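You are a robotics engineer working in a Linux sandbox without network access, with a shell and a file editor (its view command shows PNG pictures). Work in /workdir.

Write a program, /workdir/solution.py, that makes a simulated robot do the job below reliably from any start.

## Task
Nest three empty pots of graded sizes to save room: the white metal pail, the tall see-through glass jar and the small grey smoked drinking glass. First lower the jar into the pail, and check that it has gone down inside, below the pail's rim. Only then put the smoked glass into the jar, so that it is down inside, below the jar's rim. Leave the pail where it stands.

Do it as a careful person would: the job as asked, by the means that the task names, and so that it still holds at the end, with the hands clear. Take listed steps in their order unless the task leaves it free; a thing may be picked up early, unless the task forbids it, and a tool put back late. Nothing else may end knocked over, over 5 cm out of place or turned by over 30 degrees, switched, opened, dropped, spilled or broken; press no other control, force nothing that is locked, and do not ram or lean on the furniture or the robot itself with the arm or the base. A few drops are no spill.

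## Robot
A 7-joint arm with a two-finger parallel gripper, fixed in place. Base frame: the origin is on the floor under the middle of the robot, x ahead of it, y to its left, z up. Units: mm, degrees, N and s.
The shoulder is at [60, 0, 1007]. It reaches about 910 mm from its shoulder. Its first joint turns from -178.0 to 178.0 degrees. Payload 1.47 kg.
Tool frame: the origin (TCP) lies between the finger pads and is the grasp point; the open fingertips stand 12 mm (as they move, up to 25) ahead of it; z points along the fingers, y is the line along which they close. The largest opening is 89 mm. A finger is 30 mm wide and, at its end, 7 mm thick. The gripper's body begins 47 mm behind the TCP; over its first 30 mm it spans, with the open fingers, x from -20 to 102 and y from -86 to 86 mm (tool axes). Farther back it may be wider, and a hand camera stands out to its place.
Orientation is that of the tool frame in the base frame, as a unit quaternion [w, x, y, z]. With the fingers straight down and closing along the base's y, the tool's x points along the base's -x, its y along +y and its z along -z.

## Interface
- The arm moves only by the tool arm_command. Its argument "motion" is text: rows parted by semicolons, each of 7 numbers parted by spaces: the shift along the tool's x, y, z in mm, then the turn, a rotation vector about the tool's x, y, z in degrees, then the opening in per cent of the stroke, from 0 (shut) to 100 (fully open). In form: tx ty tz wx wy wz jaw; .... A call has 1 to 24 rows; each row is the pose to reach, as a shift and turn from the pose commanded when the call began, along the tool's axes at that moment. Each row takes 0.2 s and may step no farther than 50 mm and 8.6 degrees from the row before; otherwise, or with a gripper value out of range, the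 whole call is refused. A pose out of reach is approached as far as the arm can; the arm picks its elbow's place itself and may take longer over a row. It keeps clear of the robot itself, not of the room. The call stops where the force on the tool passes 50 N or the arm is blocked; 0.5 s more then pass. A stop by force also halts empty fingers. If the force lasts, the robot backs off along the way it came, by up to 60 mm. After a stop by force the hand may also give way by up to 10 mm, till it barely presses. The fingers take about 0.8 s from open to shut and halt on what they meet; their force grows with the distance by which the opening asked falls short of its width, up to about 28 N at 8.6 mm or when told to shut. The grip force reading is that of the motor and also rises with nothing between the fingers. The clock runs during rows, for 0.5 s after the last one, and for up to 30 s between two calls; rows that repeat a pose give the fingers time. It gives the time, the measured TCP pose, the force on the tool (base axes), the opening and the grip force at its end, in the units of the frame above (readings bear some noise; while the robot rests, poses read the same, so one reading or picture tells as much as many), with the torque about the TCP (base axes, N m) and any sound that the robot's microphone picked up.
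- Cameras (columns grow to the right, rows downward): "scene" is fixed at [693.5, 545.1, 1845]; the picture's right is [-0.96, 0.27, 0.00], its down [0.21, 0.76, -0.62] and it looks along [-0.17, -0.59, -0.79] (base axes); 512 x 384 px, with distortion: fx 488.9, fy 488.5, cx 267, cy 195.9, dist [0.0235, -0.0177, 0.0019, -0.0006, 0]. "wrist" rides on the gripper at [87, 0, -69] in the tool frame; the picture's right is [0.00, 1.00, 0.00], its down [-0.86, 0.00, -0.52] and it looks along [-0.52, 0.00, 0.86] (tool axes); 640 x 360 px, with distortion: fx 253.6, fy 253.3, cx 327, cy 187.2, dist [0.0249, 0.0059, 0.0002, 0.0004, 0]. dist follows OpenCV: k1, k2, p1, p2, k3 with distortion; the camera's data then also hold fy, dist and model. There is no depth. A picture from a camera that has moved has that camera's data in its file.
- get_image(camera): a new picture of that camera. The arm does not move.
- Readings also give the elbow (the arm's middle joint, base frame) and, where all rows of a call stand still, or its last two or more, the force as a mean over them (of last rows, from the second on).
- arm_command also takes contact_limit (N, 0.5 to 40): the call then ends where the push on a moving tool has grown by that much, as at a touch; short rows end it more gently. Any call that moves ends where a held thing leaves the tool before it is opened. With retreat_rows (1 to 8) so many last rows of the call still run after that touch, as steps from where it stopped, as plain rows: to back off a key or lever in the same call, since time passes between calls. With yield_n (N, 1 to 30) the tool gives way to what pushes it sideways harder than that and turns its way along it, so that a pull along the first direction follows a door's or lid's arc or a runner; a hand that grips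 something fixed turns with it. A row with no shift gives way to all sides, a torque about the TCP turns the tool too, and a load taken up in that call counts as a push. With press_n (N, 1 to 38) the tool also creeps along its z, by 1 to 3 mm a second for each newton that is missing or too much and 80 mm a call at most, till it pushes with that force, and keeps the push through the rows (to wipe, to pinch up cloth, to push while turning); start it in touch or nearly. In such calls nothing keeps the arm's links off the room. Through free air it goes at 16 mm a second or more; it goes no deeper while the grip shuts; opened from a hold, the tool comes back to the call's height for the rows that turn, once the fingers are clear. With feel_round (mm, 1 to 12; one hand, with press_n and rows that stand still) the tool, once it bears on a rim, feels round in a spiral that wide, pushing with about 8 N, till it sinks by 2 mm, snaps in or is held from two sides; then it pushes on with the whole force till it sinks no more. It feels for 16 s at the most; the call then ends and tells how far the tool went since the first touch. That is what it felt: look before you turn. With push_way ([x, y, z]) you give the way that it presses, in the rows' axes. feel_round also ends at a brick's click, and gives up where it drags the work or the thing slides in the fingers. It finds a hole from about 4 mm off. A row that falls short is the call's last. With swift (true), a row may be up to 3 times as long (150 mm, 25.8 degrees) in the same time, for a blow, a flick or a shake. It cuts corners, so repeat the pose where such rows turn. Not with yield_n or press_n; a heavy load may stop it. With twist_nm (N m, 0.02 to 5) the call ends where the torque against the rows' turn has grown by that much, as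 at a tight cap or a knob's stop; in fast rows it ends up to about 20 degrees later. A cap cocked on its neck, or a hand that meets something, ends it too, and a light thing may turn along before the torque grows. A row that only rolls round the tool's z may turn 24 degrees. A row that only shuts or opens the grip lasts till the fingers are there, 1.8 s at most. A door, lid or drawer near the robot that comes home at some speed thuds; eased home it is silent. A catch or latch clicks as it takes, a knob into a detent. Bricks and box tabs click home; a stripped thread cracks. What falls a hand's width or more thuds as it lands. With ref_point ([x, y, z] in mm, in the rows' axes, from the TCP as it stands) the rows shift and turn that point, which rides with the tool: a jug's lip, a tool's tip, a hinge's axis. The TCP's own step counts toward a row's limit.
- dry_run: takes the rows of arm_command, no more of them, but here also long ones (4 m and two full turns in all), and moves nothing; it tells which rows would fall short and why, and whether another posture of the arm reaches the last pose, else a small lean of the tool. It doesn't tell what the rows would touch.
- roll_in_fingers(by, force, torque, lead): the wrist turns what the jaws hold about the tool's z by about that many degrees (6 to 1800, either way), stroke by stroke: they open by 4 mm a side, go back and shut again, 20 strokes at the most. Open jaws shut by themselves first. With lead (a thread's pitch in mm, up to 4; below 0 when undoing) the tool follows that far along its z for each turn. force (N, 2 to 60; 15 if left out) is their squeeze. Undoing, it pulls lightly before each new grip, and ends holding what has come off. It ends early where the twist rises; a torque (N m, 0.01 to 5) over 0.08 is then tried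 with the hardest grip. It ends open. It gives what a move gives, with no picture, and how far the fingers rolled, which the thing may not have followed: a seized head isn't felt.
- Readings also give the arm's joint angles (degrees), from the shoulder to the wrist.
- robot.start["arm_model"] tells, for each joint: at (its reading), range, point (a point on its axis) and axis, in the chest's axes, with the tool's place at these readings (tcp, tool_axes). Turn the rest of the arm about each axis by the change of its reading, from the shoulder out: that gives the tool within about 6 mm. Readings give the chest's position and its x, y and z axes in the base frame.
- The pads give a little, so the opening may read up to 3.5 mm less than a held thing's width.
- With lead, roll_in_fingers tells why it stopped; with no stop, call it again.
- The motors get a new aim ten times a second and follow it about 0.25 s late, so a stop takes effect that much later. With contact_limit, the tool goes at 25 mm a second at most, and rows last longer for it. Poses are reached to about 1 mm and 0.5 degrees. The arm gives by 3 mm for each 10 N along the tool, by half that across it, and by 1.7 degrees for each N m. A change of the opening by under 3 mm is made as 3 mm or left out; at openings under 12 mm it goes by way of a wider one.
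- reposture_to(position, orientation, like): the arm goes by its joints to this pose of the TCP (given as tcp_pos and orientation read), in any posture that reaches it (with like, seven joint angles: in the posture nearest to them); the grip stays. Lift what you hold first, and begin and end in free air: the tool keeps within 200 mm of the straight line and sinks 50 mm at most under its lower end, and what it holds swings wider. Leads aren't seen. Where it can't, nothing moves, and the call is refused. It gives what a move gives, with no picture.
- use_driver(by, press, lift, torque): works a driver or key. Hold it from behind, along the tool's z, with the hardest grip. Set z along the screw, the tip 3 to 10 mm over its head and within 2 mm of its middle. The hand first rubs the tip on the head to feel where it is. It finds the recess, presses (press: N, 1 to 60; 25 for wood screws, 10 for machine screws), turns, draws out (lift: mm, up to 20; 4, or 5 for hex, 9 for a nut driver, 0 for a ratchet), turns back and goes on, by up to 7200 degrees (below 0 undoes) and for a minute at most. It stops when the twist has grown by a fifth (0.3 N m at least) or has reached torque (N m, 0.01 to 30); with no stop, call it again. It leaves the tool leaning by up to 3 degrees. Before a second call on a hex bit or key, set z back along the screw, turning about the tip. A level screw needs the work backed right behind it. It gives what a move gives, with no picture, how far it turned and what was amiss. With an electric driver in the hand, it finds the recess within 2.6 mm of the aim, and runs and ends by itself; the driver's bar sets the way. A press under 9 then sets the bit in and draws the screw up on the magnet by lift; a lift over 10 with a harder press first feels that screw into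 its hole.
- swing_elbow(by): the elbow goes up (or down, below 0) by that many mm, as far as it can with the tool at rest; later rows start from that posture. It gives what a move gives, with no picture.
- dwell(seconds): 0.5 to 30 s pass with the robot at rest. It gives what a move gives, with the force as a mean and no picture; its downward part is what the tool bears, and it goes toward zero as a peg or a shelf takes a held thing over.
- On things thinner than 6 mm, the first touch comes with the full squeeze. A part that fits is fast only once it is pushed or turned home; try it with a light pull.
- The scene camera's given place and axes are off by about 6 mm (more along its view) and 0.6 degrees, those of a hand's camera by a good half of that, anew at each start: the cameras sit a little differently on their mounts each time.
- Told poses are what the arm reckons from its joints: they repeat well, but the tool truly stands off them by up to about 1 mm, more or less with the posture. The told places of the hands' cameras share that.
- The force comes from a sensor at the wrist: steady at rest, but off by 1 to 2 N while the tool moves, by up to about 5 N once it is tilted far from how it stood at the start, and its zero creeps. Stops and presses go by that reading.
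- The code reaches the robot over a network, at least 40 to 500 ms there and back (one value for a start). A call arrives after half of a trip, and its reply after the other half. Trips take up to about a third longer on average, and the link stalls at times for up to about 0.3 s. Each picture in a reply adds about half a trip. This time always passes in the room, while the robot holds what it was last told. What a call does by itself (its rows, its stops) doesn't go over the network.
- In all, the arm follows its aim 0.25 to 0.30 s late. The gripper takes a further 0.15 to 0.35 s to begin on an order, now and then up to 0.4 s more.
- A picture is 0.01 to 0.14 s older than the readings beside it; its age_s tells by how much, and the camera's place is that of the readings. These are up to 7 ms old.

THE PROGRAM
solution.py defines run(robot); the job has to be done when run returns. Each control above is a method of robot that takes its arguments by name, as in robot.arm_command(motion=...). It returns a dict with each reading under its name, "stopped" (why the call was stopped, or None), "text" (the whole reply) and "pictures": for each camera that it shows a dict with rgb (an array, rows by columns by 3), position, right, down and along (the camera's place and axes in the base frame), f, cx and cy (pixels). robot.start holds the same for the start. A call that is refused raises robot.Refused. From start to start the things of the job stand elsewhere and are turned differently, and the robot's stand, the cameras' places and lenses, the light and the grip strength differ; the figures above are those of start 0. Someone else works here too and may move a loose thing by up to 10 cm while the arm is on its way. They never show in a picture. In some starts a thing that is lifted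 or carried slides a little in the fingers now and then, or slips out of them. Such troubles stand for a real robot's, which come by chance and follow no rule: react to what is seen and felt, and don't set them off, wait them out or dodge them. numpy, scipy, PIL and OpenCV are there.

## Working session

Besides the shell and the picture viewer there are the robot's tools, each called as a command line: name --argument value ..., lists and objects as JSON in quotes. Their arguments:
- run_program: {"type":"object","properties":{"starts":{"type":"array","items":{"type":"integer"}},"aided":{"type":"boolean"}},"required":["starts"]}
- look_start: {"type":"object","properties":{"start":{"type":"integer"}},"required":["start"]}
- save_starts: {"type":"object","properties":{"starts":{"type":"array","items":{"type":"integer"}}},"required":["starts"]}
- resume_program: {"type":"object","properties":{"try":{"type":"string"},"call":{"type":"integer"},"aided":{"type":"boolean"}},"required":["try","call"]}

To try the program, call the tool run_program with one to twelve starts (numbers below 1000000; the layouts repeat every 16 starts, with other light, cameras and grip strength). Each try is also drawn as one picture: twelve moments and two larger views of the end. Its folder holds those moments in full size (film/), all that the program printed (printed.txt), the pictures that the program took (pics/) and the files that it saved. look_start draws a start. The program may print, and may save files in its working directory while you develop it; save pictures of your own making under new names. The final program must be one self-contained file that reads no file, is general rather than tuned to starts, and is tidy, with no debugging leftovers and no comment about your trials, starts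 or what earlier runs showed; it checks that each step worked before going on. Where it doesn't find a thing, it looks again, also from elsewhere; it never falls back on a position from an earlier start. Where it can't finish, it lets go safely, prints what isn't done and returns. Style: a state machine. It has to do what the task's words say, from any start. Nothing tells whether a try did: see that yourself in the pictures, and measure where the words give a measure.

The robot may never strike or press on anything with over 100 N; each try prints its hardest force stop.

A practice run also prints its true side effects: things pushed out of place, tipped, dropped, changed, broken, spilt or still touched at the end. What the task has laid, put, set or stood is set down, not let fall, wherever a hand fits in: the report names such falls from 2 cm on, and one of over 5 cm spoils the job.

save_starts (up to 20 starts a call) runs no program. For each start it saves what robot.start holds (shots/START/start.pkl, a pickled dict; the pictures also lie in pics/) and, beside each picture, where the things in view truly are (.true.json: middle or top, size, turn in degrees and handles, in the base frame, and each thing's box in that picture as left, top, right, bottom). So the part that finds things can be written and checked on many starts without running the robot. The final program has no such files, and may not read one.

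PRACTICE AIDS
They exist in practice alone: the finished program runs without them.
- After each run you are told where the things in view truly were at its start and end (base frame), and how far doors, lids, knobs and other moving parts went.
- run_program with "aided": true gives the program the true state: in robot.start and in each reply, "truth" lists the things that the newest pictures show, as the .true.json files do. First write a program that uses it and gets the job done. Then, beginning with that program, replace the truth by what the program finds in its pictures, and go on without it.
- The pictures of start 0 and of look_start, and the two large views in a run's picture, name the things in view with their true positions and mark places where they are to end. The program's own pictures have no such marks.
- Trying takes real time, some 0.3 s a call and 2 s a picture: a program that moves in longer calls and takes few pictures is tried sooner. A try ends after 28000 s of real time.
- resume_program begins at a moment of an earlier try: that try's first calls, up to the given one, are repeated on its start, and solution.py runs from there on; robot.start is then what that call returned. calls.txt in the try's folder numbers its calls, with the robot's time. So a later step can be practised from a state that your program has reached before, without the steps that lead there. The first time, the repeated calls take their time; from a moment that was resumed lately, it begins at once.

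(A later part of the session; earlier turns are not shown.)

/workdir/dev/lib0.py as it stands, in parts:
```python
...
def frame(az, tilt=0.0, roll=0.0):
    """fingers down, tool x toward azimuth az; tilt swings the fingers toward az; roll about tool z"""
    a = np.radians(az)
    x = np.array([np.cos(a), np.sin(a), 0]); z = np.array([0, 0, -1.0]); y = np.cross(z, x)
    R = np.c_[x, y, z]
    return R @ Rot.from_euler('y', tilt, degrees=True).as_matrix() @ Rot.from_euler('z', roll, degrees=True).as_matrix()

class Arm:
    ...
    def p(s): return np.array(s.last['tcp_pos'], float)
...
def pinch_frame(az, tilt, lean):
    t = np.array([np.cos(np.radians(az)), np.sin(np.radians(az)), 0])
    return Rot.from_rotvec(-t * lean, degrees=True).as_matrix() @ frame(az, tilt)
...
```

View /workdir/dev/v/a.png

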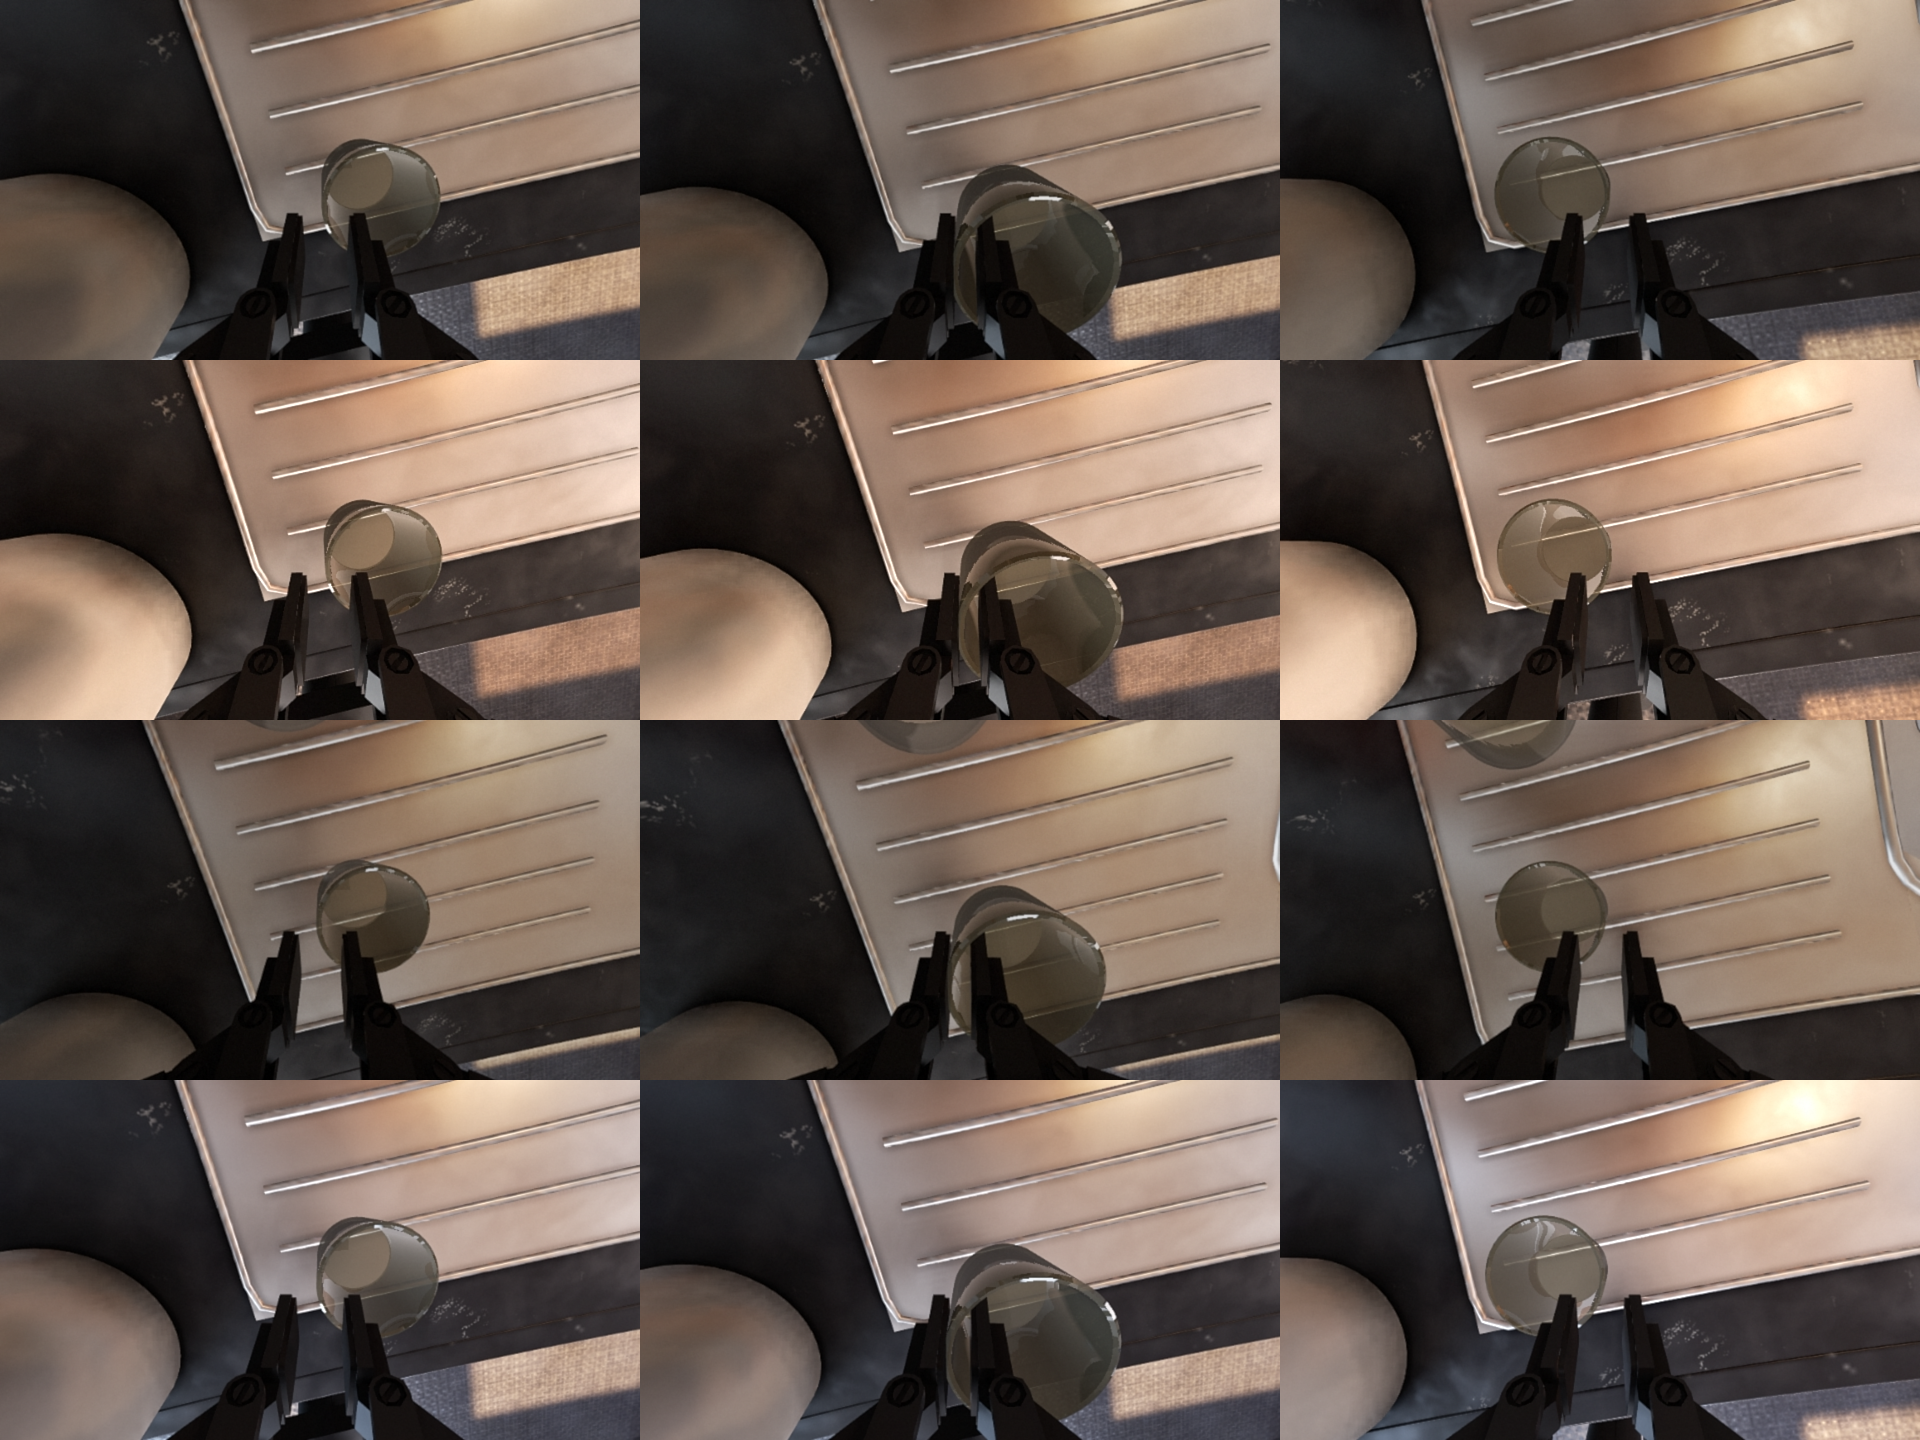

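```bash
cd /workdir; python3 dev/shape.py; python3 - <<'E'
import json,numpy as np
for s in range(16):
    T={}
    for c in('scene','wrist'):
        for t in json.load(open(f'shots/{s}/pics/000_{c}.true.json'))['things']: T[t['name'].split()[-1]]=np.array(t['centre'][:2]); 
    r=lambda p:(round(np.hypot(p[0]-60,p[1])),round(np.degrees(np.arctan2(p[1],p[0]-60))))
    d=lambda a,b: round(np.linalg.norm(T[a]-T[b])) if a in T and b in T else None
    print(s,{k:r(v) for k,v in T.items()},'jp',d('jar','pail'),'gp',d('glass','pail'),'jg',d('jar','glass'))
E
```

```text
0 {'jar': (741, -8), 'pail': (663, 13), 'glass': (695, -20)} jp 276 gp 396 jg 157
1 {'jar': (763, -9), 'pail': (485, 16), 'glass': (504, -12)} jp 377 gp 238 jg 262
2 {'jar': (631, -27), 'pail': (585, 15), 'glass': (808, -22)} jp 439 gp 491 jg 188
3 {'jar': (766, -11), 'pail': (753, 14), 'glass': (688, -25)} jp 319 gp 478 jg 196
4 {'jar': (497, 1), 'pail': (523, 41), 'glass': (667, -4)} jp 344 gp 469 jg 178
5 {'jar': (781, -10), 'pail': (583, 10), 'glass': (564, -10)} jp 313 gp 204 jg 217
6 {'jar': (770, -12), 'pail': (519, 19), 'glass': (662, -21)} jp 416 gp 424 jg 158
7 {'jar': (648, -40), 'pail': (527, -12), 'glass': (716, -56)} jp 307 gp 499 jg 205
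8 {'jar': (648, 35), 'pail': (599, 65), 'glass': (781, 26)} jp 322 gp 489 jg 175
9 {'jar': (681, 6), 'pail': (521, 36), 'glass': (674, -8)} jp 350 gp 464 jg 155
10 {'jar': (714, 34), 'pail': (687, 63), 'glass': (666, 20)} jp 351 gp 503 jg 183
11 {'jar': (794, -9), 'pail': (694, 14), 'glass': (614, -9)} jp 312 gp 274 jg 180
12 {'jar': (727, -8), 'pail': (466, 25), 'glass': (655, -21)} jp 419 gp 471 jg 174
13 {'jar': (692, -17), 'pail': (530, 11), 'glass': (798, -25)} jp 336 gp 489 jg 153
14 {'jar': (542, -13), 'pail': (523, 16), 'glass': (784, -19)} jp 268 gp 465 jg 252
15 {'jar': (761, -13), 'pail': (584, 5), 'glass': (699, -29)} jp 275 gp 389 jg 209
```

View /workdir/dev/v/a.png

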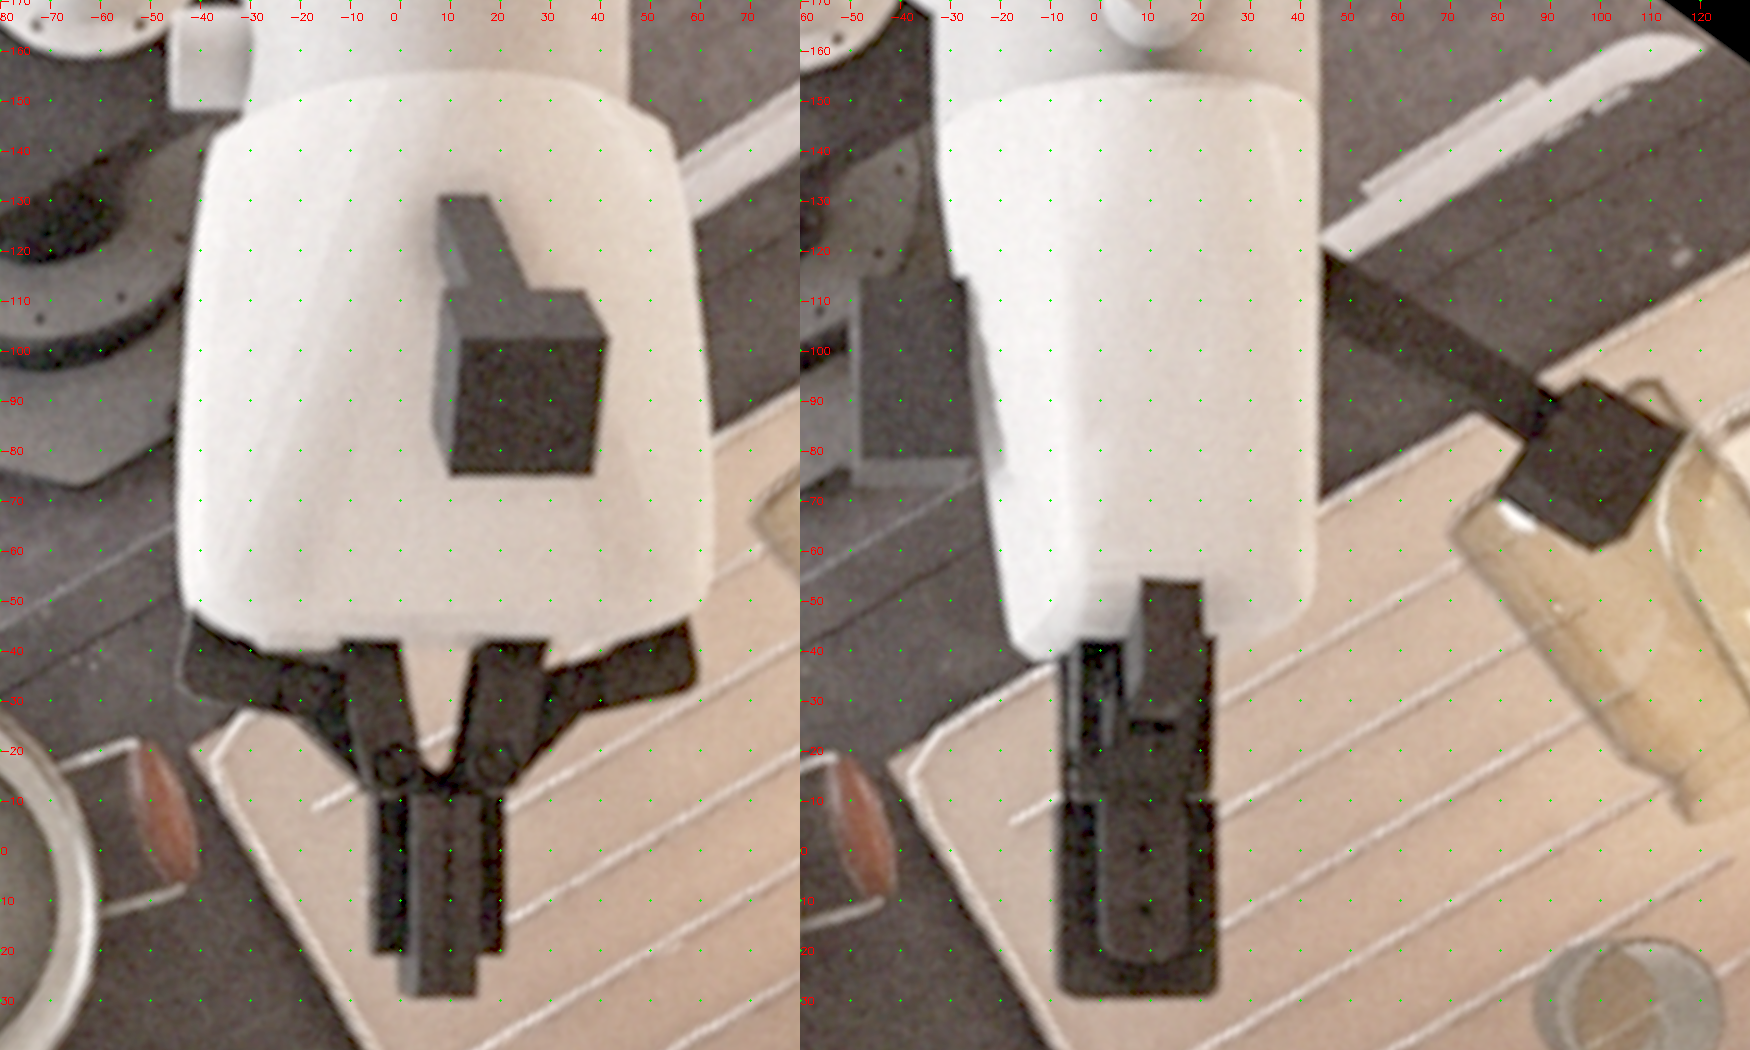

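```bash
mkdir -p /workdir/src; cd /workdir/src
cat > a_geometry.py <<'E'
"""Nest three pots: lower the glass jar into the pail, then put the smoked glass into the jar.

The jar and the glass are carried by a pinch on their wall. Lengths are in mm, angles in
degrees; a pose is a 4 x 4 matrix in the base frame.
"""
import itertools
from collections import Counter, namedtuple
from enum import Enum

import cv2
import numpy as np
from numpy.linalg import inv, norm
from scipy import ndimage
from scipy.spatial.transform import Rotation

# ---------------------------------------------------------------------------------- geometry

UP = np.array([0.0, 0.0, 1.0])
SHOULDER = np.array([60.0, 0.0, 1007.0])
ARM_LENGTH = 648.9      # shoulder to wrist centre, stretched
HAND_LENGTH = 247.0     # wrist centre to TCP, along the tool
WRIST_OFFSET = 76.0     # wrist centre to TCP, across the tool
REACH_MARGIN = 10.0


def turn(axis, degrees):
    return Rotation.from_euler(axis, degrees, degrees=True).as_matrix()


def pose(axes=np.eye(3), position=(0, 0, 0)):
    result = np.eye(4)
    result[:3, :3], result[:3, 3] = axes, position
    return result


def place(frame, points):
    """Points given in `frame`, expressed in the frame's parent."""
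    return points @ frame[:3, :3].T + frame[:3, 3]


def shifted(frame, by):
    return pose(frame[:3, :3], frame[:3, 3] + by)


def backed_off(hand, rise):
    """The hand drawn back along its fingers until it is `rise` higher."""
    return shifted(hand, hand[:3, 2] * rise / hand[2, 2])


def rotation_vector(frame):
    return Rotation.from_matrix(frame[:3, :3]).as_rotvec(degrees=True)


def azimuth(point):
    return np.degrees(np.arctan2(point[1] - SHOULDER[1], point[0] - SHOULDER[0]))


def radius(point):
    return norm((point - SHOULDER)[:2])


def polar(distance, heading, height):
    return turn('z', heading) @ [distance, 0, 0] + [SHOULDER[0], SHOULDER[1], height]


def between(start, goal, share):
    """The pose part of the way from start to goal, swinging round the shoulder."""
    swing = azimuth(goal[:3, 3]) - azimuth(start[:3, 3])

    def swung(frame, angle):
        return pose(turn('z', angle), SHOULDER) @ shifted(frame, -SHOULDER)

    goal = swung(goal, -swing)
    step = inv(start) @ goal
    axes = Rotation.from_rotvec(rotation_vector(step) * share, degrees=True).as_matrix()
    return swung(start @ pose(axes, step[:3, 3] * share), swing * share)


def hand_axes(heading, tilt, lean=0.0):
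    """Fingers down and camera toward `heading`; tilt swings the fingers that way, lean toward y."""
    return turn('z', heading) @ turn('x', 180 - lean) @ turn('y', tilt)


def spare_reach(hand):
    """How much farther the arm could stretch with the hand in this pose."""
    wrist = hand[:3, 3] - HAND_LENGTH * hand[:3, 2] - SHOULDER
    along = wrist @ hand[:3, 2]
    across = norm(wrist - along * hand[:3, 2])
    return ARM_LENGTH - np.hypot(along, across - WRIST_OFFSET)


def climb(merit, start, steps, halvings):
    """Pattern search for a maximum; `merit` rates a whole batch of parameter vectors."""
    best, steps = np.array(start, float), np.array(steps, float)
    moves = np.array(list(itertools.product((0, -1, 1), repeat=len(best))))
    for _ in range(halvings + 1):
        for _ in range(12):
            trials = best + moves * steps
            values = merit(trials)
            winner = int(np.argmax(values))
            best = trials[winner]
            if winner == 0:
                break
        steps /= 2
    return best, values[winner]


# ---------------------------------------------------------------------------- hand and pots

STROKE = 89.0
FINGERTIP = 24.5        # how far the fingertips stand ahead of the TCP in a pinch
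# Boxes as x, y and z ranges in the tool frame; for a finger, y counts outward from its pad.
FINGER_BOXES = (((-15.5, 15.5), (0, 7), (-14, 25)), ((-9, 9), (7, 13), (-14, 17)),
                ((-15, 15), (2, 18), (-46, -15)), ((-8, 8), (18, 25), (-46, -24)),
                ((-7, 7), (25, 38), (-46, -31)), ((-6, 6), (38, 51), (-50, -35)))
BODY_BOXES = (((-28, 28), (-35, 35), (-150, -47)), ((-13, 13), (-52, 52), (-150, -52)),
              ((-58, -28), (-20, 20), (-118, -78)), ((70, 104), (-14, 14), (-98, -64)),
              ((-40, 40), (-40, 40), (-290, -150)))


def box_points(box, spacing):
    sides = [np.linspace(low, high, int((high - low) / spacing) + 2) for low, high in box]
    return np.array(list(itertools.product(*sides)))


def finger_parts(gap, spacing):
    """Points that fill each box of both fingers at this opening, in the tool frame."""
    link, pivot = 55.0, 8.2
    retreat = np.sqrt(link ** 2 - pivot ** 2) - np.sqrt(link ** 2 - (gap / 2 - pivot) ** 2)
    return [(box_points(box, spacing) + [0, gap / 2, -retreat]) * [1, side, 1]
            for box in FINGER_BOXES for side in (1, -1)]


def hand_points(gap):
    return np.vstack(finger_parts(gap, 7) + [box_points(box, 16) for box in BODY_BOXES])


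# How a pot is pinched: the line between the fingers crosses the wall at `radius`, `level`
# below the rim, and the tips go `depth` below the rim. The lean matches the wall's slope.
Pinch = namedtuple('Pinch', 'radius level depth lean tilts opening')


class Pot:
    """A solid of revolution, given by the section of its wall as (radius, height) pairs."""

    def __init__(self, name, outside, inside, pinch=None):
        self.name, self.pinch = name, pinch
        self.outside = np.array(outside, float)
        self.radius, self.height = self.outside.max(axis=0)
        section = np.zeros((400, 300), np.uint8)
        corners = np.array([(0, 0), *outside, *inside, (0, inside[-1][1])])
        cv2.fillPoly(section, [np.round(corners).astype(np.int32)], 1)
        self.distances = (ndimage.distance_transform_edt(1 - section)
                          - ndimage.distance_transform_edt(section))

    def clearance(self, points):
        """Distance of points, given from the middle of the foot, to the standing pot."""
        where = [points[..., 2], np.hypot(points[..., 0], points[..., 1])]
        return ndimage.map_coordinates(self.distances, where, order=1, mode='nearest')

    def skin(self):
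        """Points on the outer wall."""
        heights = np.linspace(0, self.height, int(self.height / 5))
        radii = np.interp(heights, self.outside[:, 1], self.outside[:, 0])
        angles = np.radians(np.arange(0, 360, 15))
        return np.array([(r * np.cos(a), r * np.sin(a), z)
                         for r, z in zip(radii, heights) for a in angles])

    def pinch_pose(self, foot, heading, tilt, side):
        """The hand's pose for a pinch on the right (side 1) or left (side -1) of the wall."""
        axes = hand_axes(heading, tilt, self.pinch.lean * side)
        wall = foot + hand_axes(heading, 0) @ [0, side * self.pinch.radius, 0]
        crossing = pose(axes, wall + UP * (self.height - self.pinch.level))
        tips = backed_off(crossing, self.pinch.level - self.pinch.depth)
        return shifted(tips, -FINGERTIP * axes[:, 2])


PAIL = Pot('pail', outside=[(80, 0), (89, 197), (92, 198), (92, 205)], inside=[(86, 205), (76, 4)])
HANDLES = Pot('handles', outside=[(80, 0), (88, 170), (135, 175), (135, 196), (92, 205)],
              inside=[(86, 205), (76, 4)])
JAR = Pot('jar', outside=[(55, 0), (56.7, 3), (56.7, 132), (46.5, 157), (50.5, 158), (50.5, 172)],
          inside=[(46, 172), (44, 157), (52, 130), (52, 6)],
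          pinch=Pinch(radius=46.5, level=16, depth=41, lean=9, tilts=range(22, 56, 3), opening=42))
GLASS = Pot('smoked glass', outside=[(29, 0), (34, 68)], inside=[(30, 68), (25, 8)],
            pinch=Pinch(radius=29, level=11, depth=22, lean=-4, tilts=range(12, 56, 3), opening=36))
COUNTER_TOP = 926.0
PAIL_FLOOR = 3.0        # how much higher a thing stands in the pail than on the counter
JAR_FLOOR = 4.0
E
cat > c_hand.py <<'E'


# ------------------------------------------------------------------------------------ motion

class Hand:
    """Moves the tool by poses in the base frame and keeps the latest readings."""

    MAX_ROWS, MAX_TURN = 24, 7.0

    def __init__(self, robot):
        self.robot, self.readings = robot, robot.start
        self.opening = STROKE

    @property
    def pose(self):
        w, x, y, z = self.readings['orientation']
        return pose(Rotation.from_quat([x, y, z, w]).as_matrix(), self.readings['tcp_pos'])

    @property
    def gap(self):
        return self.readings['finger_gap']

    def send(self, steps, **options):
        jaw = np.clip(100 * self.opening / STROKE, 0, 100)
        rows = [' '.join('%.2f' % v for v in (*step[:3, 3], *rotation_vector(step), jaw))
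                for step in steps]
        self.readings = self.robot.arm_command(motion='; '.join(rows), **options)

    def move(self, *goals, step=40.0, **options):
        """Go through the poses, `step` mm to a row. False if stopped or left short."""
        goals = list(goals)
        while goals:
            start = aim = self.pose
            steps = []
            while goals and len(steps) < self.MAX_ROWS:
                way = inv(aim) @ goals[0]
                rows = np.ceil(max(norm(way[:3, 3]) / step,
                                   norm(rotation_vector(way)) / self.MAX_TURN, 1))
                aim = between(aim, goals[0], 1 / rows)
                steps.append(inv(start) @ aim)
                if rows == 1:
                    goals.pop(0)
            self.send(steps, **options)
            if self.readings['stopped'] or norm((self.pose - aim)[:3, 3]) > 12:
                return False
        return True

    def grip(self, opening):
        self.opening = opening
        self.send([pose()] * 3)

    def load(self):
        """The downward force on the resting tool."""
        self.send([pose()] * 3)
        return -self.readings.get('mean force', self.readings['ft_force'])[2]

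    def unfold(self, goal):
        """Go to `goal` by the joints, into the elbow-up posture that reaches the whole counter."""
        x, y, z, w = Rotation.from_matrix(goal[:3, :3]).as_quat()
        self.readings = self.robot.reposture_to(
            position=goal[:3, 3].tolist(), orientation=[w, x, y, z],
            like=[azimuth(goal[:3, 3]), -30, 0, 80, 0, 65, 0])


# ---------------------------------------------------------------------------------- planning

SAFE_HEIGHT = 1190.0    # of the TCP: the empty hand passes over every pot
MAX_TIP = 20            # how far a carried pot may be tipped to gain reach
MAX_NESTING_TILT = 36   # a hand tilted farther does not fit the pail's mouth

Grasp = namedtuple('Grasp', 'heading tilt side nests')


def viewpoint(target, distance, aside=0.0):
    """A hand pose from which the wrist camera looks down on `target`."""
    for tilt in range(34, 70, 3):
        axes = hand_axes(azimuth(target) + aside, tilt)
        hand = pose(axes, target - axes @ (CAMERA_PLACE + distance * CAMERA_AXIS))
        if spare_reach(hand) >= REACH_MARGIN:
            break
    return hand


def carrying_pose(pot, hold, foot, heading):
    """The hand's pose that brings the held pot to `foot`, tipped only as far as reach demands.

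    `hold` is the pot's pose in the tool frame.
    """
    for tip in range(MAX_TIP + 1):
        raised = foot + UP * pot.outside[0, 0] * np.sin(np.radians(tip))
        hand = pose(turn('z', heading) @ turn('y', -tip), raised) @ inv(hold)
        if spare_reach(hand) >= REACH_MARGIN:
            break
    return hand


def best_heading(hold, foot):
    """The heading with which the upright pot is easiest to bring to `foot`, and the spare reach."""
    spare, heading = max((spare_reach(pose(turn('z', heading), foot) @ inv(hold)), heading)
                         for heading in azimuth(foot) + np.arange(-15, 16, 5))
    return heading, spare


def plan_grasp(pot, foot, goal, neighbours):
    """The best pinch on `pot` that the arm reaches, and whether it also serves at `goal`."""
    points = hand_points(pot.pinch.opening)
    options = []
    for aside, tilt, side in itertools.product(range(-60, 61, 15), pot.pinch.tilts, (1, -1)):
        heading = azimuth(foot) + aside
        hand = pot.pinch_pose(foot, heading, tilt, side)
        way = [backed_off(hand, rise) for rise in np.linspace(0, SAFE_HEIGHT - hand[2, 3], 5)]
        if min(spare_reach(p) for p in way) < REACH_MARGIN:
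            continue
        hold = inv(hand) @ pose(turn('z', heading), foot)
        nests = tilt <= MAX_NESTING_TILT and best_heading(hold, goal)[1] >= REACH_MARGIN
        swept = np.vstack([place(p, points) for p in way[:4]])
        room = min(other.clearance(swept - at).min() for other, at in neighbours)
        toward_goal = (hand[:3, 3] - foot)[:2] @ (goal - foot)[:2] > 0
        cost = (tilt + 0.15 * abs(aside) + 4 * (not toward_goal) + 60 * (not nests)
                + 0.5 * max(0, 25 - room) + 10 * max(0, 6 - room))
        options.append((cost, Grasp(heading, tilt, side, nests)))
    return min(options)[1] if options else None


def plan_descent(pot, hold, gap, heights, centre, walls):
    """Hand poses that take the held pot down through `heights`, each as clear as can be of `walls`.

    Returns (pose, clearance) pairs.
    """
    heading = best_heading(hold, centre + UP * (heights[0] - centre[2]))[0]
    points = np.vstack([hand_points(gap), place(hold, pot.skin())])
    top = max(at[2] + wall.height for wall, at in walls)
    floor = max(at[2] for _, at in walls) + 15
    offset, way = np.zeros(2), []
    for height in heights:
        hand = carrying_pose(pot, hold, np.append(centre[:2] + offset, height), heading)
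        near = place(hand, points)
        near = near[(floor < near[:, 2]) & (near[:, 2] < top + 20)]

        def room(shifts):
            moved = near + np.pad(shifts, ((0, 0), (0, 1)))[:, None]
            return np.min([wall.clearance(moved - at).min(axis=1) for wall, at in walls], axis=0)

        shift, clearance = climb(room, (0, 0), (2, 2), halvings=2)
        offset += shift
        way.append((shifted(hand, np.append(shift, 0)), clearance))
    return way
E
cat > /workdir/dev/t1.py <<'E'
exec(open('/workdir/src/a_geometry.py').read())
CAMERA_PLACE=np.array([87,0,-69.]); CAMERA_AXIS=np.array([-0.52,0,0.86])
exec(open('/workdir/src/c_hand.py').read())
import sys,time
sys.path.insert(0,'/workdir/dev'); import lib0
print(np.abs(lib0.pinch_frame(20,25,9)-hand_axes(20,25,9)).max())
for r in (500,753):
  pail=polar(r,0,926)
  for tilt in (16,22,28,34):
    for depth,lean in ((41,9),(36,9)):
        JAR.pinch=JAR.pinch._replace(depth=depth,lean=lean)
        foot=polar(600,0,927)
        hand=JAR.pinch_pose(foot,0,tilt,1); hold=inv(hand)@pose(np.eye(3),foot)
        t=time.time()
        way=plan_descent(JAR,hold,22,np.linspace(1125,929,11),pail,[(PAIL,pail)])
        print(r,tilt,depth,[round(c,1) for _,c in way],[round(np.degrees(np.arccos((h@hold)[2,2]))) for h,_ in way], np.round((way[-1][0]@hold)[:3,3]-pail), round(min(spare_reach(h) for h,_ in way)), round(time.time()-t,1))
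for r in (500,753):
  pail=polar(r,0,926); jar=pail+[8,8,3]
  for tilt in (12,18,24,30,36):
        foot=polar(600,0,927)
        hand=GLASS.pinch_pose(foot,0,tilt,1); hold=inv(hand)@pose(np.eye(3),foot)
        way=plan_descent(GLASS,hold,16,np.arange(1098,985,-8),jar,[(PAIL,pail),(JAR,jar)])
        print(r,tilt,[round(c,1) for _,c in way],[round(np.degrees(np.arccos((h@hold)[2,2]))) for h,_ in way], round(min(spare_reach(h) for h,_ in way)))
for pot in (JAR,GLASS):
  for tilt in (15,25,35,45):
    foot=polar(600,0,927)
    hand=pot.pinch_pose(foot,0,tilt,1)
    print(pot.name,tilt,[(g,round(min(pot.clearance(place(backed_off(hand,k),hand_points(g))-foot).min() for k in range(0,50,4)),1)) for g in (20,28,36,44,52,60)])
E
cd /workdir; python3 dev/t1.py
```

```text
1.1102230246251565e-16
500 16 41 [np.float64(29.3), np.float64(28.3), np.float64(27.3), np.float64(26.3), np.float64(25.3), np.float64(24.3), np.float64(20.2), np.float64(17.1), np.float64(15.8), np.float64(8.5), np.float64(-1.4)] [0, 0, 0, 0, 0, 0, 0, 0, 0, 0, 0] [ 4. 11.  3.] 45 0.0
500 16 36 [np.float64(29.3), np.float64(28.3), np.float64(27.3), np.float64(26.3), np.float64(25.3), np.float64(24.3), np.float64(21.3), np.float64(17.7), np.float64(16.5), np.float64(11.9), np.float64(-0.8)] [0, 0, 0, 0, 0, 0, 0, 0, 0, 0, 0] [16. 10.  3.] 42 0.0
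500 22 41 [np.float64(29.3), np.float64(28.3), np.float64(27.3), np.float64(26.3), np.float64(25.3), np.float64(24.3), np.float64(20.0), np.float64(16.9), np.float64(15.3), np.float64(7.1), np.float64(-2.0)] [0, 0, 0, 0, 0, 0, 0, 0, 0, 0, 0] [ 0. 12.  3.] 71 0.0
500 22 36 [np.float64(29.3), np.float64(28.3), np.float64(27.3), np.float64(26.3), np.float64(25.3), np.float64(24.3), np.float64(21.1), np.float64(17.6), np.float64(16.3), np.float64(9.8), np.float64(-1.6)] [0, 0, 0, 0, 0, 0, 0, 0, 0, 0, 0] [ 0. 12.  3.] 68 0.0/workdir/dev/t1.py:16: RuntimeWarning: invalid value encountered in arccos
  print(r,tilt,depth,[round(c,1) for _,c in way],[round(np.degrees(np.arccos((h@hold)[2,2]))) for h,_ in way], np.round((way[-1][0]@hold)[:3,3]-pail), round(min(spare_reach(h) for h,_ in way)), round(time.time()-t,1))
Traceback (most recent call last):
  File "/workdir/dev/t1.py", line 16, in <module>
    print(r,tilt,depth,[round(c,1) for _,c in way],[round(np.degrees(np.arccos((h@hold)[2,2]))) for h,_ in way], np.round((way[-1][0]@hold)[:3,3]-pail), round(min(spare_reach(h) for h,_ in way)), round(time.time()-t,1))
                                                    ~~~~~^^^^^^^^^^^^^^^^^^^^^^^^^^^^^^^^^^^^^^
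ValueError: cannot convert float NaN to integer
```

```bash
cd /workdir; sed -i 's/round(c,1) for/round(float(c),1) for/g; s/np.arccos((h@hold)\[2,2\])/np.arccos(min(1,(h@hold)[2,2]))/g' dev/t1.py; sed -i 's/(g,round(min(pot.clear/(g,"%.1f"%round(min(pot.clear/' dev/t1.py; cat >> dev/t1.py <<'E'
JAR.pinch=JAR.pinch._replace(depth=41)
foot=polar(600,0,929); pail=polar(600,0,925)
hand=JAR.pinch_pose(foot,0,25,1); P=hand_points(20)
for off in ([0,0],[0,12],[6,12],[0,16]):
    c=PAIL.clearance(place(hand,P)+[*off,0]-pail); k=np.argsort(c)[:4]; print(off,[(np.round(P[i]).tolist(),round(float(c[i]),1)) for i in k], PAIL.clearance(JAR.skin()[100:]+foot+[*off,0]-pail).min())
E
python3 dev/t1.py
```

```text
1.1102230246251565e-16
500 16 41 [29.3, 28.3, 27.3, 26.3, 25.3, 24.3, 20.2, 17.1, 15.8, 8.5, -1.4] [0, 0, 0, 0, 0, 0, 0, 0, 0, 0, 0] [ 4. 11.  3.] 45 0.0
500 16 36 [29.3, 28.3, 27.3, 26.3, 25.3, 24.3, 21.3, 17.7, 16.5, 11.9, -0.8] [0, 0, 0, 0, 0, 0, 0, 0, 0, 0, 0] [16. 10.  3.] 42 0.0
500 22 41 [29.3, 28.3, 27.3, 26.3, 25.3, 24.3, 20.0, 16.9, 15.3, 7.1, -2.0] [0, 0, 0, 0, 0, 0, 0, 0, 0, 0, 0] [ 0. 12.  3.] 71 0.0
500 22 36 [29.3, 28.3, 27.3, 26.3, 25.3, 24.3, 21.1, 17.6, 16.3, 9.8, -1.6] [0, 0, 0, 0, 0, 0, 0, 0, 0, 0, 0] [ 0. 12.  3.] 68 0.0
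500 28 41 [29.3, 28.3, 27.3, 26.3, 25.3, 24.3, 19.7, 16.8, 15.1, 5.9, -2.3] [0, 0, 0, 0, 0, 0, 0, 0, 0, 0, 0] [ 6. 10.  3.] 98 0.0
500 28 36 [29.3, 28.3, 27.3, 26.3, 25.3, 24.3, 20.8, 17.5, 15.5, 7.7, -2.0] [0, 0, 0, 0, 0, 0, 0, 0, 0, 0, 0] [ 6. 11.  3.] 95 0.0
500 34 41 [29.3, 28.3, 27.3, 26.3, 25.3, 24.3, 19.3, 16.5, 13.8, 2.2, -2.6] [0, 0, 0, 0, 0, 0, 0, 0, 0, 0, 0] [-12.  15.   3.] 125 0.0
500 34 36 [29.3, 28.3, 27.3, 26.3, 25.3, 24.3, 20.4, 17.3, 14.8, 4.5, -2.5] [0, 0, 0, 0, 0, 0, 0, 0, 0, 0, 0] [-1. 21.  3.] 123 0.0
753 16 41 [33.0, 28.1, 24.0, 20.4, 17.6, 15.1, 13.3, 12.6, 12.1, 9.2, -2.2] [20, 20, 20, 19, 17, 16, 14, 13, 11, 9, 7] [10.  8. 10.] -15 0.0
753 16 36 [33.0, 28.1, 24.0, 20.4, 17.6, 15.1, 13.3, 13.0, 12.9, 10.1, -0.0] [20, 20, 20, 19, 17, 16, 14, 13, 11, 9, 8] [13. 10. 11.] -16 0.0
753 22 41 [32.7, 28.2, 24.6, 22.1, 19.8, 18.4, 17.8, 15.8, 13.3, 7.1, -1.9] [19, 18, 16, 14, 13, 11, 9, 8, 6, 4, 3] [11. 11.  6.] 5 0.0
753 22 36 [32.7, 28.2, 24.6, 22.1, 19.8, 18.4, 17.1, 16.3, 14.7, 10.6, -1.9] [19, 18, 16, 14, 13, 11, 10, 8, 6, 5, 3] [7. 6. 6.] 5 0.0
753 28 41 [31.8, 27.9, 25.4, 23.6, 22.6, 22.0, 19.8, 16.8, 14.7, 5.9, -2.3] [15, 14, 12, 10, 8, 6, 5, 3, 1, 0, 0] [ 6. 10.  3.] 7 0.0
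753 28 36 [31.8, 27.9, 25.4, 23.6, 22.6, 22.0, 20.8, 17.3, 15.2, 7.8, -2.0] [15, 14, 12, 10, 8, 6, 5, 3, 1, 0, 0] [ 6. 11.  3.] 7 0.0
753 34 41 [30.6, 27.7, 26.2, 24.8, 24.4, 24.0, 19.3, 16.5, 13.8, 2.2, -2.6] [11, 10, 7, 6, 4, 2, 0, 0, 0, 0, 0] [-12.  15.   3.] 9 0.0
753 34 36 [30.6, 27.7, 26.2, 25.3, 24.4, 24.0, 20.4, 17.3, 14.8, 4.5, -2.5] [11, 10, 7, 5, 4, 2, 0, 0, 0, 0, 0] [-1. 21.  3.] 10 0.0
500 12 [16.0, 15.0, 14.6, 13.7, 8.4, 6.4, 3.7, 2.8, 2.1, 1.2, -1.8, -2.2, -2.5, -2.7, -2.5] [0, 0, 0, 0, 0, 0, 0, 0, 0, 0, 0, 0, 0, 0, 0] 114
500 18 [16.0, 15.0, 14.6, 12.5, 8.1, 6.0, 3.6, 2.7, 2.1, 1.3, -2.5, -2.5, -2.5, -2.7, -2.5] [0, 0, 0, 0, 0, 0, 0, 0, 0, 0, 0, 0, 0, 0, 0] 141
500 24 [16.0, 15.0, 14.6, 11.6, 8.0, 5.5, 3.7, 2.7, 1.9, -1.5, -2.6, -2.7, -2.7, -2.9, -2.8] [0, 0, 0, 0, 0, 0, 0, 0, 0, 0, 0, 0, 0, 0, 0] 169
500 30 [16.0, 15.0, 14.6, 10.9, 8.1, 5.0, 3.7, 2.7, 1.7, -1.7, -2.5, -2.8, -3.0, -3.0, -2.8] [0, 0, 0, 0, 0, 0, 0, 0, 0, 0, 0, 0, 0, 0, 0] 196
500 36 [16.0, 15.0, 14.6, 10.4, 8.2, 4.9, 3.9, 2.4, -0.3, -2.8, -2.8, -2.9, -3.0, -3.0, -3.0] [0, 0, 0, 0, 0, 0, 0, 0, 0, 0, 0, 0, 0, 0, 0] 224
753 12 [17.9, 15.6, 13.7, 11.6, 9.2, 6.5, 4.1, 3.2, 2.3, 1.4, -1.7, -2.8, -2.9, -2.6, -2.8] [19, 18, 17, 17, 16, 16, 16, 15, 15, 15, 14, 14, 13, 12, 12] 10
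753 18 [17.3, 15.4, 13.8, 12.6, 8.9, 7.0, 4.1, 3.3, 2.3, 1.3, -2.1, -2.9, -2.8, -2.8, -2.7] [13, 13, 12, 11, 11, 10, 10, 10, 9, 9, 8, 8, 7, 7, 6] 9
753 24 [16.5, 15.2, 14.1, 12.9, 8.4, 6.3, 3.9, 2.9, 2.1, -1.3, -2.3, -2.8, -2.9, -3.0, -2.9] [8, 7, 7, 6, 5, 5, 4, 3, 3, 2, 1, 0, 0, 0, 0] 9
753 30 [16.1, 15.1, 14.5, 10.9, 8.1, 5.0, 3.7, 2.7, 1.6, -1.7, -2.5, -2.8, -3.0, -3.0, -2.8] [3, 2, 1, 0, 0, 0, 0, 0, 0, 0, 0, 0, 0, 0, 0] 9
753 36 [16.0, 15.0, 14.6, 10.4, 8.2, 4.9, 3.9, 2.5, -0.4, -2.9, -2.6, -2.9, -2.8, -2.9, -2.9] [0, 0, 0, 0, 0, 0, 0, 0, 0, 0, 0, 0, 0, 0, 0] 24
jar 15 [(20, '3.4'), (28, '7.4'), (36, '11.1'), (44, '14.0'), (52, '11.7'), (60, '10.7')]
jar 25 [(20, '3.1'), (28, '6.2'), (36, '9.1'), (44, '9.6'), (52, '6.8'), (60, '5.6')]
jar 35 [(20, '-0.8'), (28, '0.6'), (36, '0.6'), (44, '0.6'), (52, '0.6'), (60, '-1.5')]
jar 45 [(20, '-3.0'), (28, '-2.9'), (36, '-2.1'), (44, '-1.2'), (52, '-2.6'), (60, '-2.6')]
smoked glass 15 [(20, '2.1'), (28, '4.8'), (36, '7.2'), (44, '9.3'), (52, '10.7'), (60, '10.0')]
smoked glass 25 [(20, '0.4'), (28, '2.9'), (36, '4.9'), (44, '6.5'), (52, '7.5'), (60, '7.1')]
smoked glass 35 [(20, '-2.6'), (28, '-1.0'), (36, '1.5'), (44, '2.7'), (52, '3.6'), (60, '3.5')]
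smoked glass 45 [(20, '-2.9'), (28, '-3.0'), (36, '-2.8'), (44, '-2.0'), (52, '-1.5'), (60, '-1.4')]
[0, 0] [([6.0, 48.0, -39.0], -3.7), ([2.0, 48.0, -40.0], -3.5), ([7.0, 48.0, -35.0], -2.8), ([0.0, 48.0, -39.0], -2.7)] 20.254545454545415
[0, 12] [([6.0, 61.0, -34.0], -2.6), ([0.0, 61.0, -39.0], -2.1), ([-58.0, 7.0, -78.0], -2.1), ([-6.0, 54.0, -34.0], -1.8)] 8.299999999999997
[6, 12] [([0.0, 61.0, -39.0], -2.9), ([6.0, 61.0, -34.0], -2.9), ([-6.0, 61.0, -44.0], -2.0), ([-6.0, 61.0, -39.0], -1.8)] 6.903085877694551
[0, 16] [([-6.0, 61.0, -39.0], -3.0), ([-58.0, 7.0, -78.0], -2.4), ([-6.0, 61.0, -44.0], -2.3), ([0.0, 61.0, -34.0], -2.1)] 4.299999999999997
```

```bash
cd /workdir/src
python3 - <<'E'
s=open('a_geometry.py').read()
s=s.replace("""BODY_BOXES = (((-28, 28), (-35, 35), (-150, -47)), ((-13, 13), (-52, 52), (-150, -52)),
              ((-58, -28), (-20, 20), (-118, -78)), ((70, 104), (-14, 14), (-98, -64)),
              ((-40, 40), (-40, 40), (-290, -150)))""","""BODY_BOXES = (((-21, 21), (-35, 35), (-80, -47)), ((-13, 13), (-52, 52), (-150, -52)),
              ((-32, 32), (-35, 35), (-150, -80)), ((-54, -32), (-15, 15), (-118, -80)),
              ((70, 104), (-14, 14), (-98, -64)), ((-40, 40), (-40, 40), (-290, -150)))""")
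s=s.replace("level=11, depth=22, lean=-4, tilts=range(12, 56, 3), opening=36","level=10, depth=20, lean=-4, tilts=range(15, 56, 3), opening=44")
open('a_geometry.py','w').write(s)
s=open('c_hand.py').read()
i=s.index('def plan_descent')
s=s[:i]+'''def plan_descent(pot, hold, gap, heights, centre, walls):
    """Hand poses that take the held pot down through `heights`, each as clear as can be of `walls`.

    The pot may go off centre and lean a little to make room for the outer finger.
    Returns (pose, clearance) pairs.
    """
    heading = best_heading(hold, np.append(centre[:2], heights[0]))[0]
    ahead = turn('z', heading)[:, 0]
    points = np.vstack([hand_points(gap), place(hold, pot.skin())])
    top = max(at[2] + wall.height for wall, at in walls)
    floor = max(at[2] for _, at in walls) + 20
    offset, lean, way = np.zeros(3), 0.0, []
    for height in heights:
        foot = np.append(centre[:2], height) + offset
        hand = carrying_pose(pot, hold, foot, heading)
        near = place(hand, points)
        near = near[(floor < near[:, 2]) & (near[:, 2] < top + 20)]

        def change(x, y, lean):
            axes = Rotation.from_rotvec(ahead * lean, degrees=True).as_matrix()
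            return pose(axes, foot + [x, y, 0] - axes @ foot)

        def room(*trial):
            moved = place(change(*trial), near)
            return min(wall.clearance(moved - at).min() for wall, at in walls)

        def merit(trials):
            rooms = np.array([room(*trial) for trial in trials])
            leans = abs(trials[:, 2])
            return np.minimum(rooms, 4 + rooms / 5) - 0.5 * leans - 99 * (leans > pot.pinch.sway)

        (x, y, lean), _ = climb(merit, (0, 0, lean), (2, 2, 1), halvings=2)
        offset += [x, y, 0]
        way.append((change(x, y, lean) @ hand, room(x, y, lean)))
    return way
'''
open('c_hand.py','w').write(s)
s=open('a_geometry.py').read()
s=s.replace("'radius level depth lean tilts opening'","'radius level depth lean tilts opening sway'").replace("opening=42)","opening=42, sway=4)").replace("opening=44)","opening=44, sway=4)")
open('a_geometry.py','w').write(s)
E
cat > /workdir/dev/t1.py <<'E'
exec(open('/workdir/src/a_geometry.py').read())
CAMERA_PLACE=np.array([87,0,-69.]); CAMERA_AXIS=np.array([-0.52,0,0.86])
exec(open('/workdir/src/c_hand.py').read())
import sys,time
ang=lambda T: round(np.degrees(np.arccos(min(1,T[2,2]))))
for r in (500,753):
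  pail=polar(r,0,925)
  for tilt in (22,28,34):
        foot=polar(600,0,927)
        hand=JAR.pinch_pose(foot,0,tilt,1); hold=inv(hand)@pose(np.eye(3),foot)
        t=time.time()
        way=plan_descent(JAR,hold,20,[1120,1080,1040,1000,970,955,945,937,931],pail,[(PAIL,pail)])
        print(r,tilt,[round(float(c),1) for _,c in way],[ang(h@hold) for h,_ in way], [np.round((h@hold)[:2,3]-pail[:2]).tolist() for h,_ in way[-4:]], round(min(spare_reach(h) for h,_ in way)), round(time.time()-t,1))
for depth in (20,14):
 GLASS.pinch=GLASS.pinch._replace(depth=depth,level=depth/2)
 for r in (500,):
  pail=polar(r,0,925); jar=pail+[8,8,4]
  for tilt in (15,24,30,36):
        foot=polar(600,0,927)
        hand=GLASS.pinch_pose(foot,0,tilt,1); hold=inv(hand)@pose(np.eye(3),foot)
        way=plan_descent(GLASS,hold,14,np.arange(1058,985,-6),jar,[(PAIL,pail),(JAR,jar)])
        print(depth,r,tilt,[round(float(c),1) for _,c in way],[ang(h@hold) for h,_ in way], round(min(spare_reach(h) for h,_ in way)))
for pot in (JAR,GLASS):
  for tilt in (15,25,35,45):
    foot=polar(600,0,927)
    hand=pot.pinch_pose(foot,0,tilt,1)
    print(pot.name,tilt,[(g,"%.1f"%min(pot.clearance(place(backed_off(hand,k),hand_points(g))-foot).min() for k in range(0,50,4))) for g in (20,28,36,44,52,60)])
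E
cd /workdir; python3 dev/t1.py
```

```text
500 22 [29.0, 27.0, 25.1, 18.9, 16.3, 11.5, 6.5, 5.0, 5.0] [0, 0, 0, 0, 0, 0, 0, 2, 3] [[4.0, 8.0], [5.0, 13.0], [1.0, 14.0], [3.0, 13.0]] 75 0.1
500 28 [29.0, 27.0, 25.1, 18.8, 15.7, 9.3, 5.0, 5.1, 4.7] [0, 0, 0, 0, 0, 0, 0, 3, 3] [[4.0, 10.0], [4.0, 14.0], [5.0, 13.0], [8.0, 11.0]] 102 0.1
500 34 [29.0, 27.0, 25.1, 18.3, 15.3, 7.2, 5.2, 4.1, 3.5] [0, 0, 0, 0, 0, 0, 2, 4, 4] [[6.0, 12.0], [9.0, 12.0], [13.0, 8.0], [14.0, 8.0]] 129 0.1
753 22 [31.5, 23.9, 19.7, 17.1, 14.6, 12.0, 6.1, 5.4, 5.0] [19, 16, 12, 9, 6, 5, 4, 5, 5] [[6.0, 7.0], [6.0, 13.0], [8.0, 13.0], [11.0, 10.0]] 8 0.1
753 28 [30.6, 25.1, 21.6, 19.4, 15.4, 9.1, 5.0, 5.0, 4.9] [15, 11, 8, 4, 1, 0, 0, 3, 3] [[6.0, 10.0], [8.0, 12.0], [9.0, 11.0], [8.0, 11.0]] 7 0.1
753 34 [29.6, 25.8, 24.8, 18.3, 15.3, 7.2, 5.2, 4.1, 3.5] [11, 7, 3, 0, 0, 0, 2, 4, 4] [[6.0, 12.0], [9.0, 12.0], [13.0, 8.0], [14.0, 8.0]] 13 0.1
20 500 15 [7.3, 4.9, 3.8, 3.3, 2.6, 2.2, 1.5, -1.8, -1.9, -2.3, -2.6, -2.3, -2.5] [0, 0, 0, 0, 0, 0, 0, 0, 0, 0, 0, 0, 0] 152
20 500 24 [6.9, 4.7, 4.0, 3.3, 2.7, 2.0, -0.7, -2.6, -2.5, -2.5, -2.7, -2.7, -2.7] [0, 0, 0, 0, 0, 0, 1, 0, 0, 0, 0, 0, 0] 195
20 500 30 [6.4, 4.9, 4.1, 3.2, 2.6, 1.6, -1.9, -2.7, -2.8, -2.9, -2.9, -3.0, -3.0] [0, 0, 0, 0, 0, 2, 0, 0, 0, 0, 0, 0, 0] 222
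20 500 36 [6.0, 4.7, 4.0, 3.0, 2.1, -1.2, -2.4, -2.8, -3.0, -3.0, -2.8, -2.8, -2.9] [0, 0, 0, 0, 0, 1, 0, 0, 0, 0, 0, 0, 0] 250
14 500 15 [8.2, 7.0, 4.7, 3.6, 3.0, 2.4, 1.7, 1.5, -1.8, -2.1, -2.3, -2.4, -2.5] [0, 0, 1, 0, 0, 0, 0, 0, 0, 0, 0, 0, 0] 149
14 500 24 [8.0, 6.7, 4.4, 3.6, 2.9, 2.3, 1.4, -1.4, -2.0, -2.4, -2.6, -2.8, -2.8] [0, 0, 0, 0, 0, 0, 0, 0, 0, 0, 0, 0, 0] 191
14 500 30 [8.0, 6.0, 4.5, 3.6, 3.0, 1.9, 1.2, -1.7, -2.7, -2.8, -2.9, -2.8, -3.0] [0, 0, 0, 0, 0, 0, 2, 0, 0, 0, 0, 0, 0] 219
14 500 36 [8.2, 5.6, 4.3, 3.4, 2.5, 1.4, -1.8, -2.4, -2.6, -2.9, -2.9, -2.8, -3.0] [0, 0, 0, 0, 0, 0, 0, 0, 0, 0, 0, 0, 0] 247
jar 15 [(20, '3.3'), (28, '7.3'), (36, '11.1'), (44, '12.7'), (52, '9.3'), (60, '6.7')]
jar 25 [(20, '2.6'), (28, '5.9'), (36, '9.1'), (44, '9.5'), (52, '6.4'), (60, '2.8')]
jar 35 [(20, '-1.1'), (28, '1.7'), (36, '1.7'), (44, '1.7'), (52, '1.7'), (60, '-1.1')]
jar 45 [(20, '-3.0'), (28, '-2.8'), (36, '-2.8'), (44, '-2.8'), (52, '-3.0'), (60, '-2.8')]
smoked glass 15 [(20, '3.6'), (28, '6.4'), (36, '8.7'), (44, '10.6'), (52, '11.8'), (60, '10.9')]
smoked glass 25 [(20, '2.0'), (28, '4.5'), (36, '6.6'), (44, '8.2'), (52, '9.2'), (60, '8.7')]
smoked glass 35 [(20, '-1.1'), (28, '1.9'), (36, '3.6'), (44, '5.0'), (52, '5.9'), (60, '5.7')]
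smoked glass 45 [(20, '-3.0'), (28, '-1.5'), (36, '-0.7'), (44, '1.3'), (52, '1.9'), (60, '1.9')]
```

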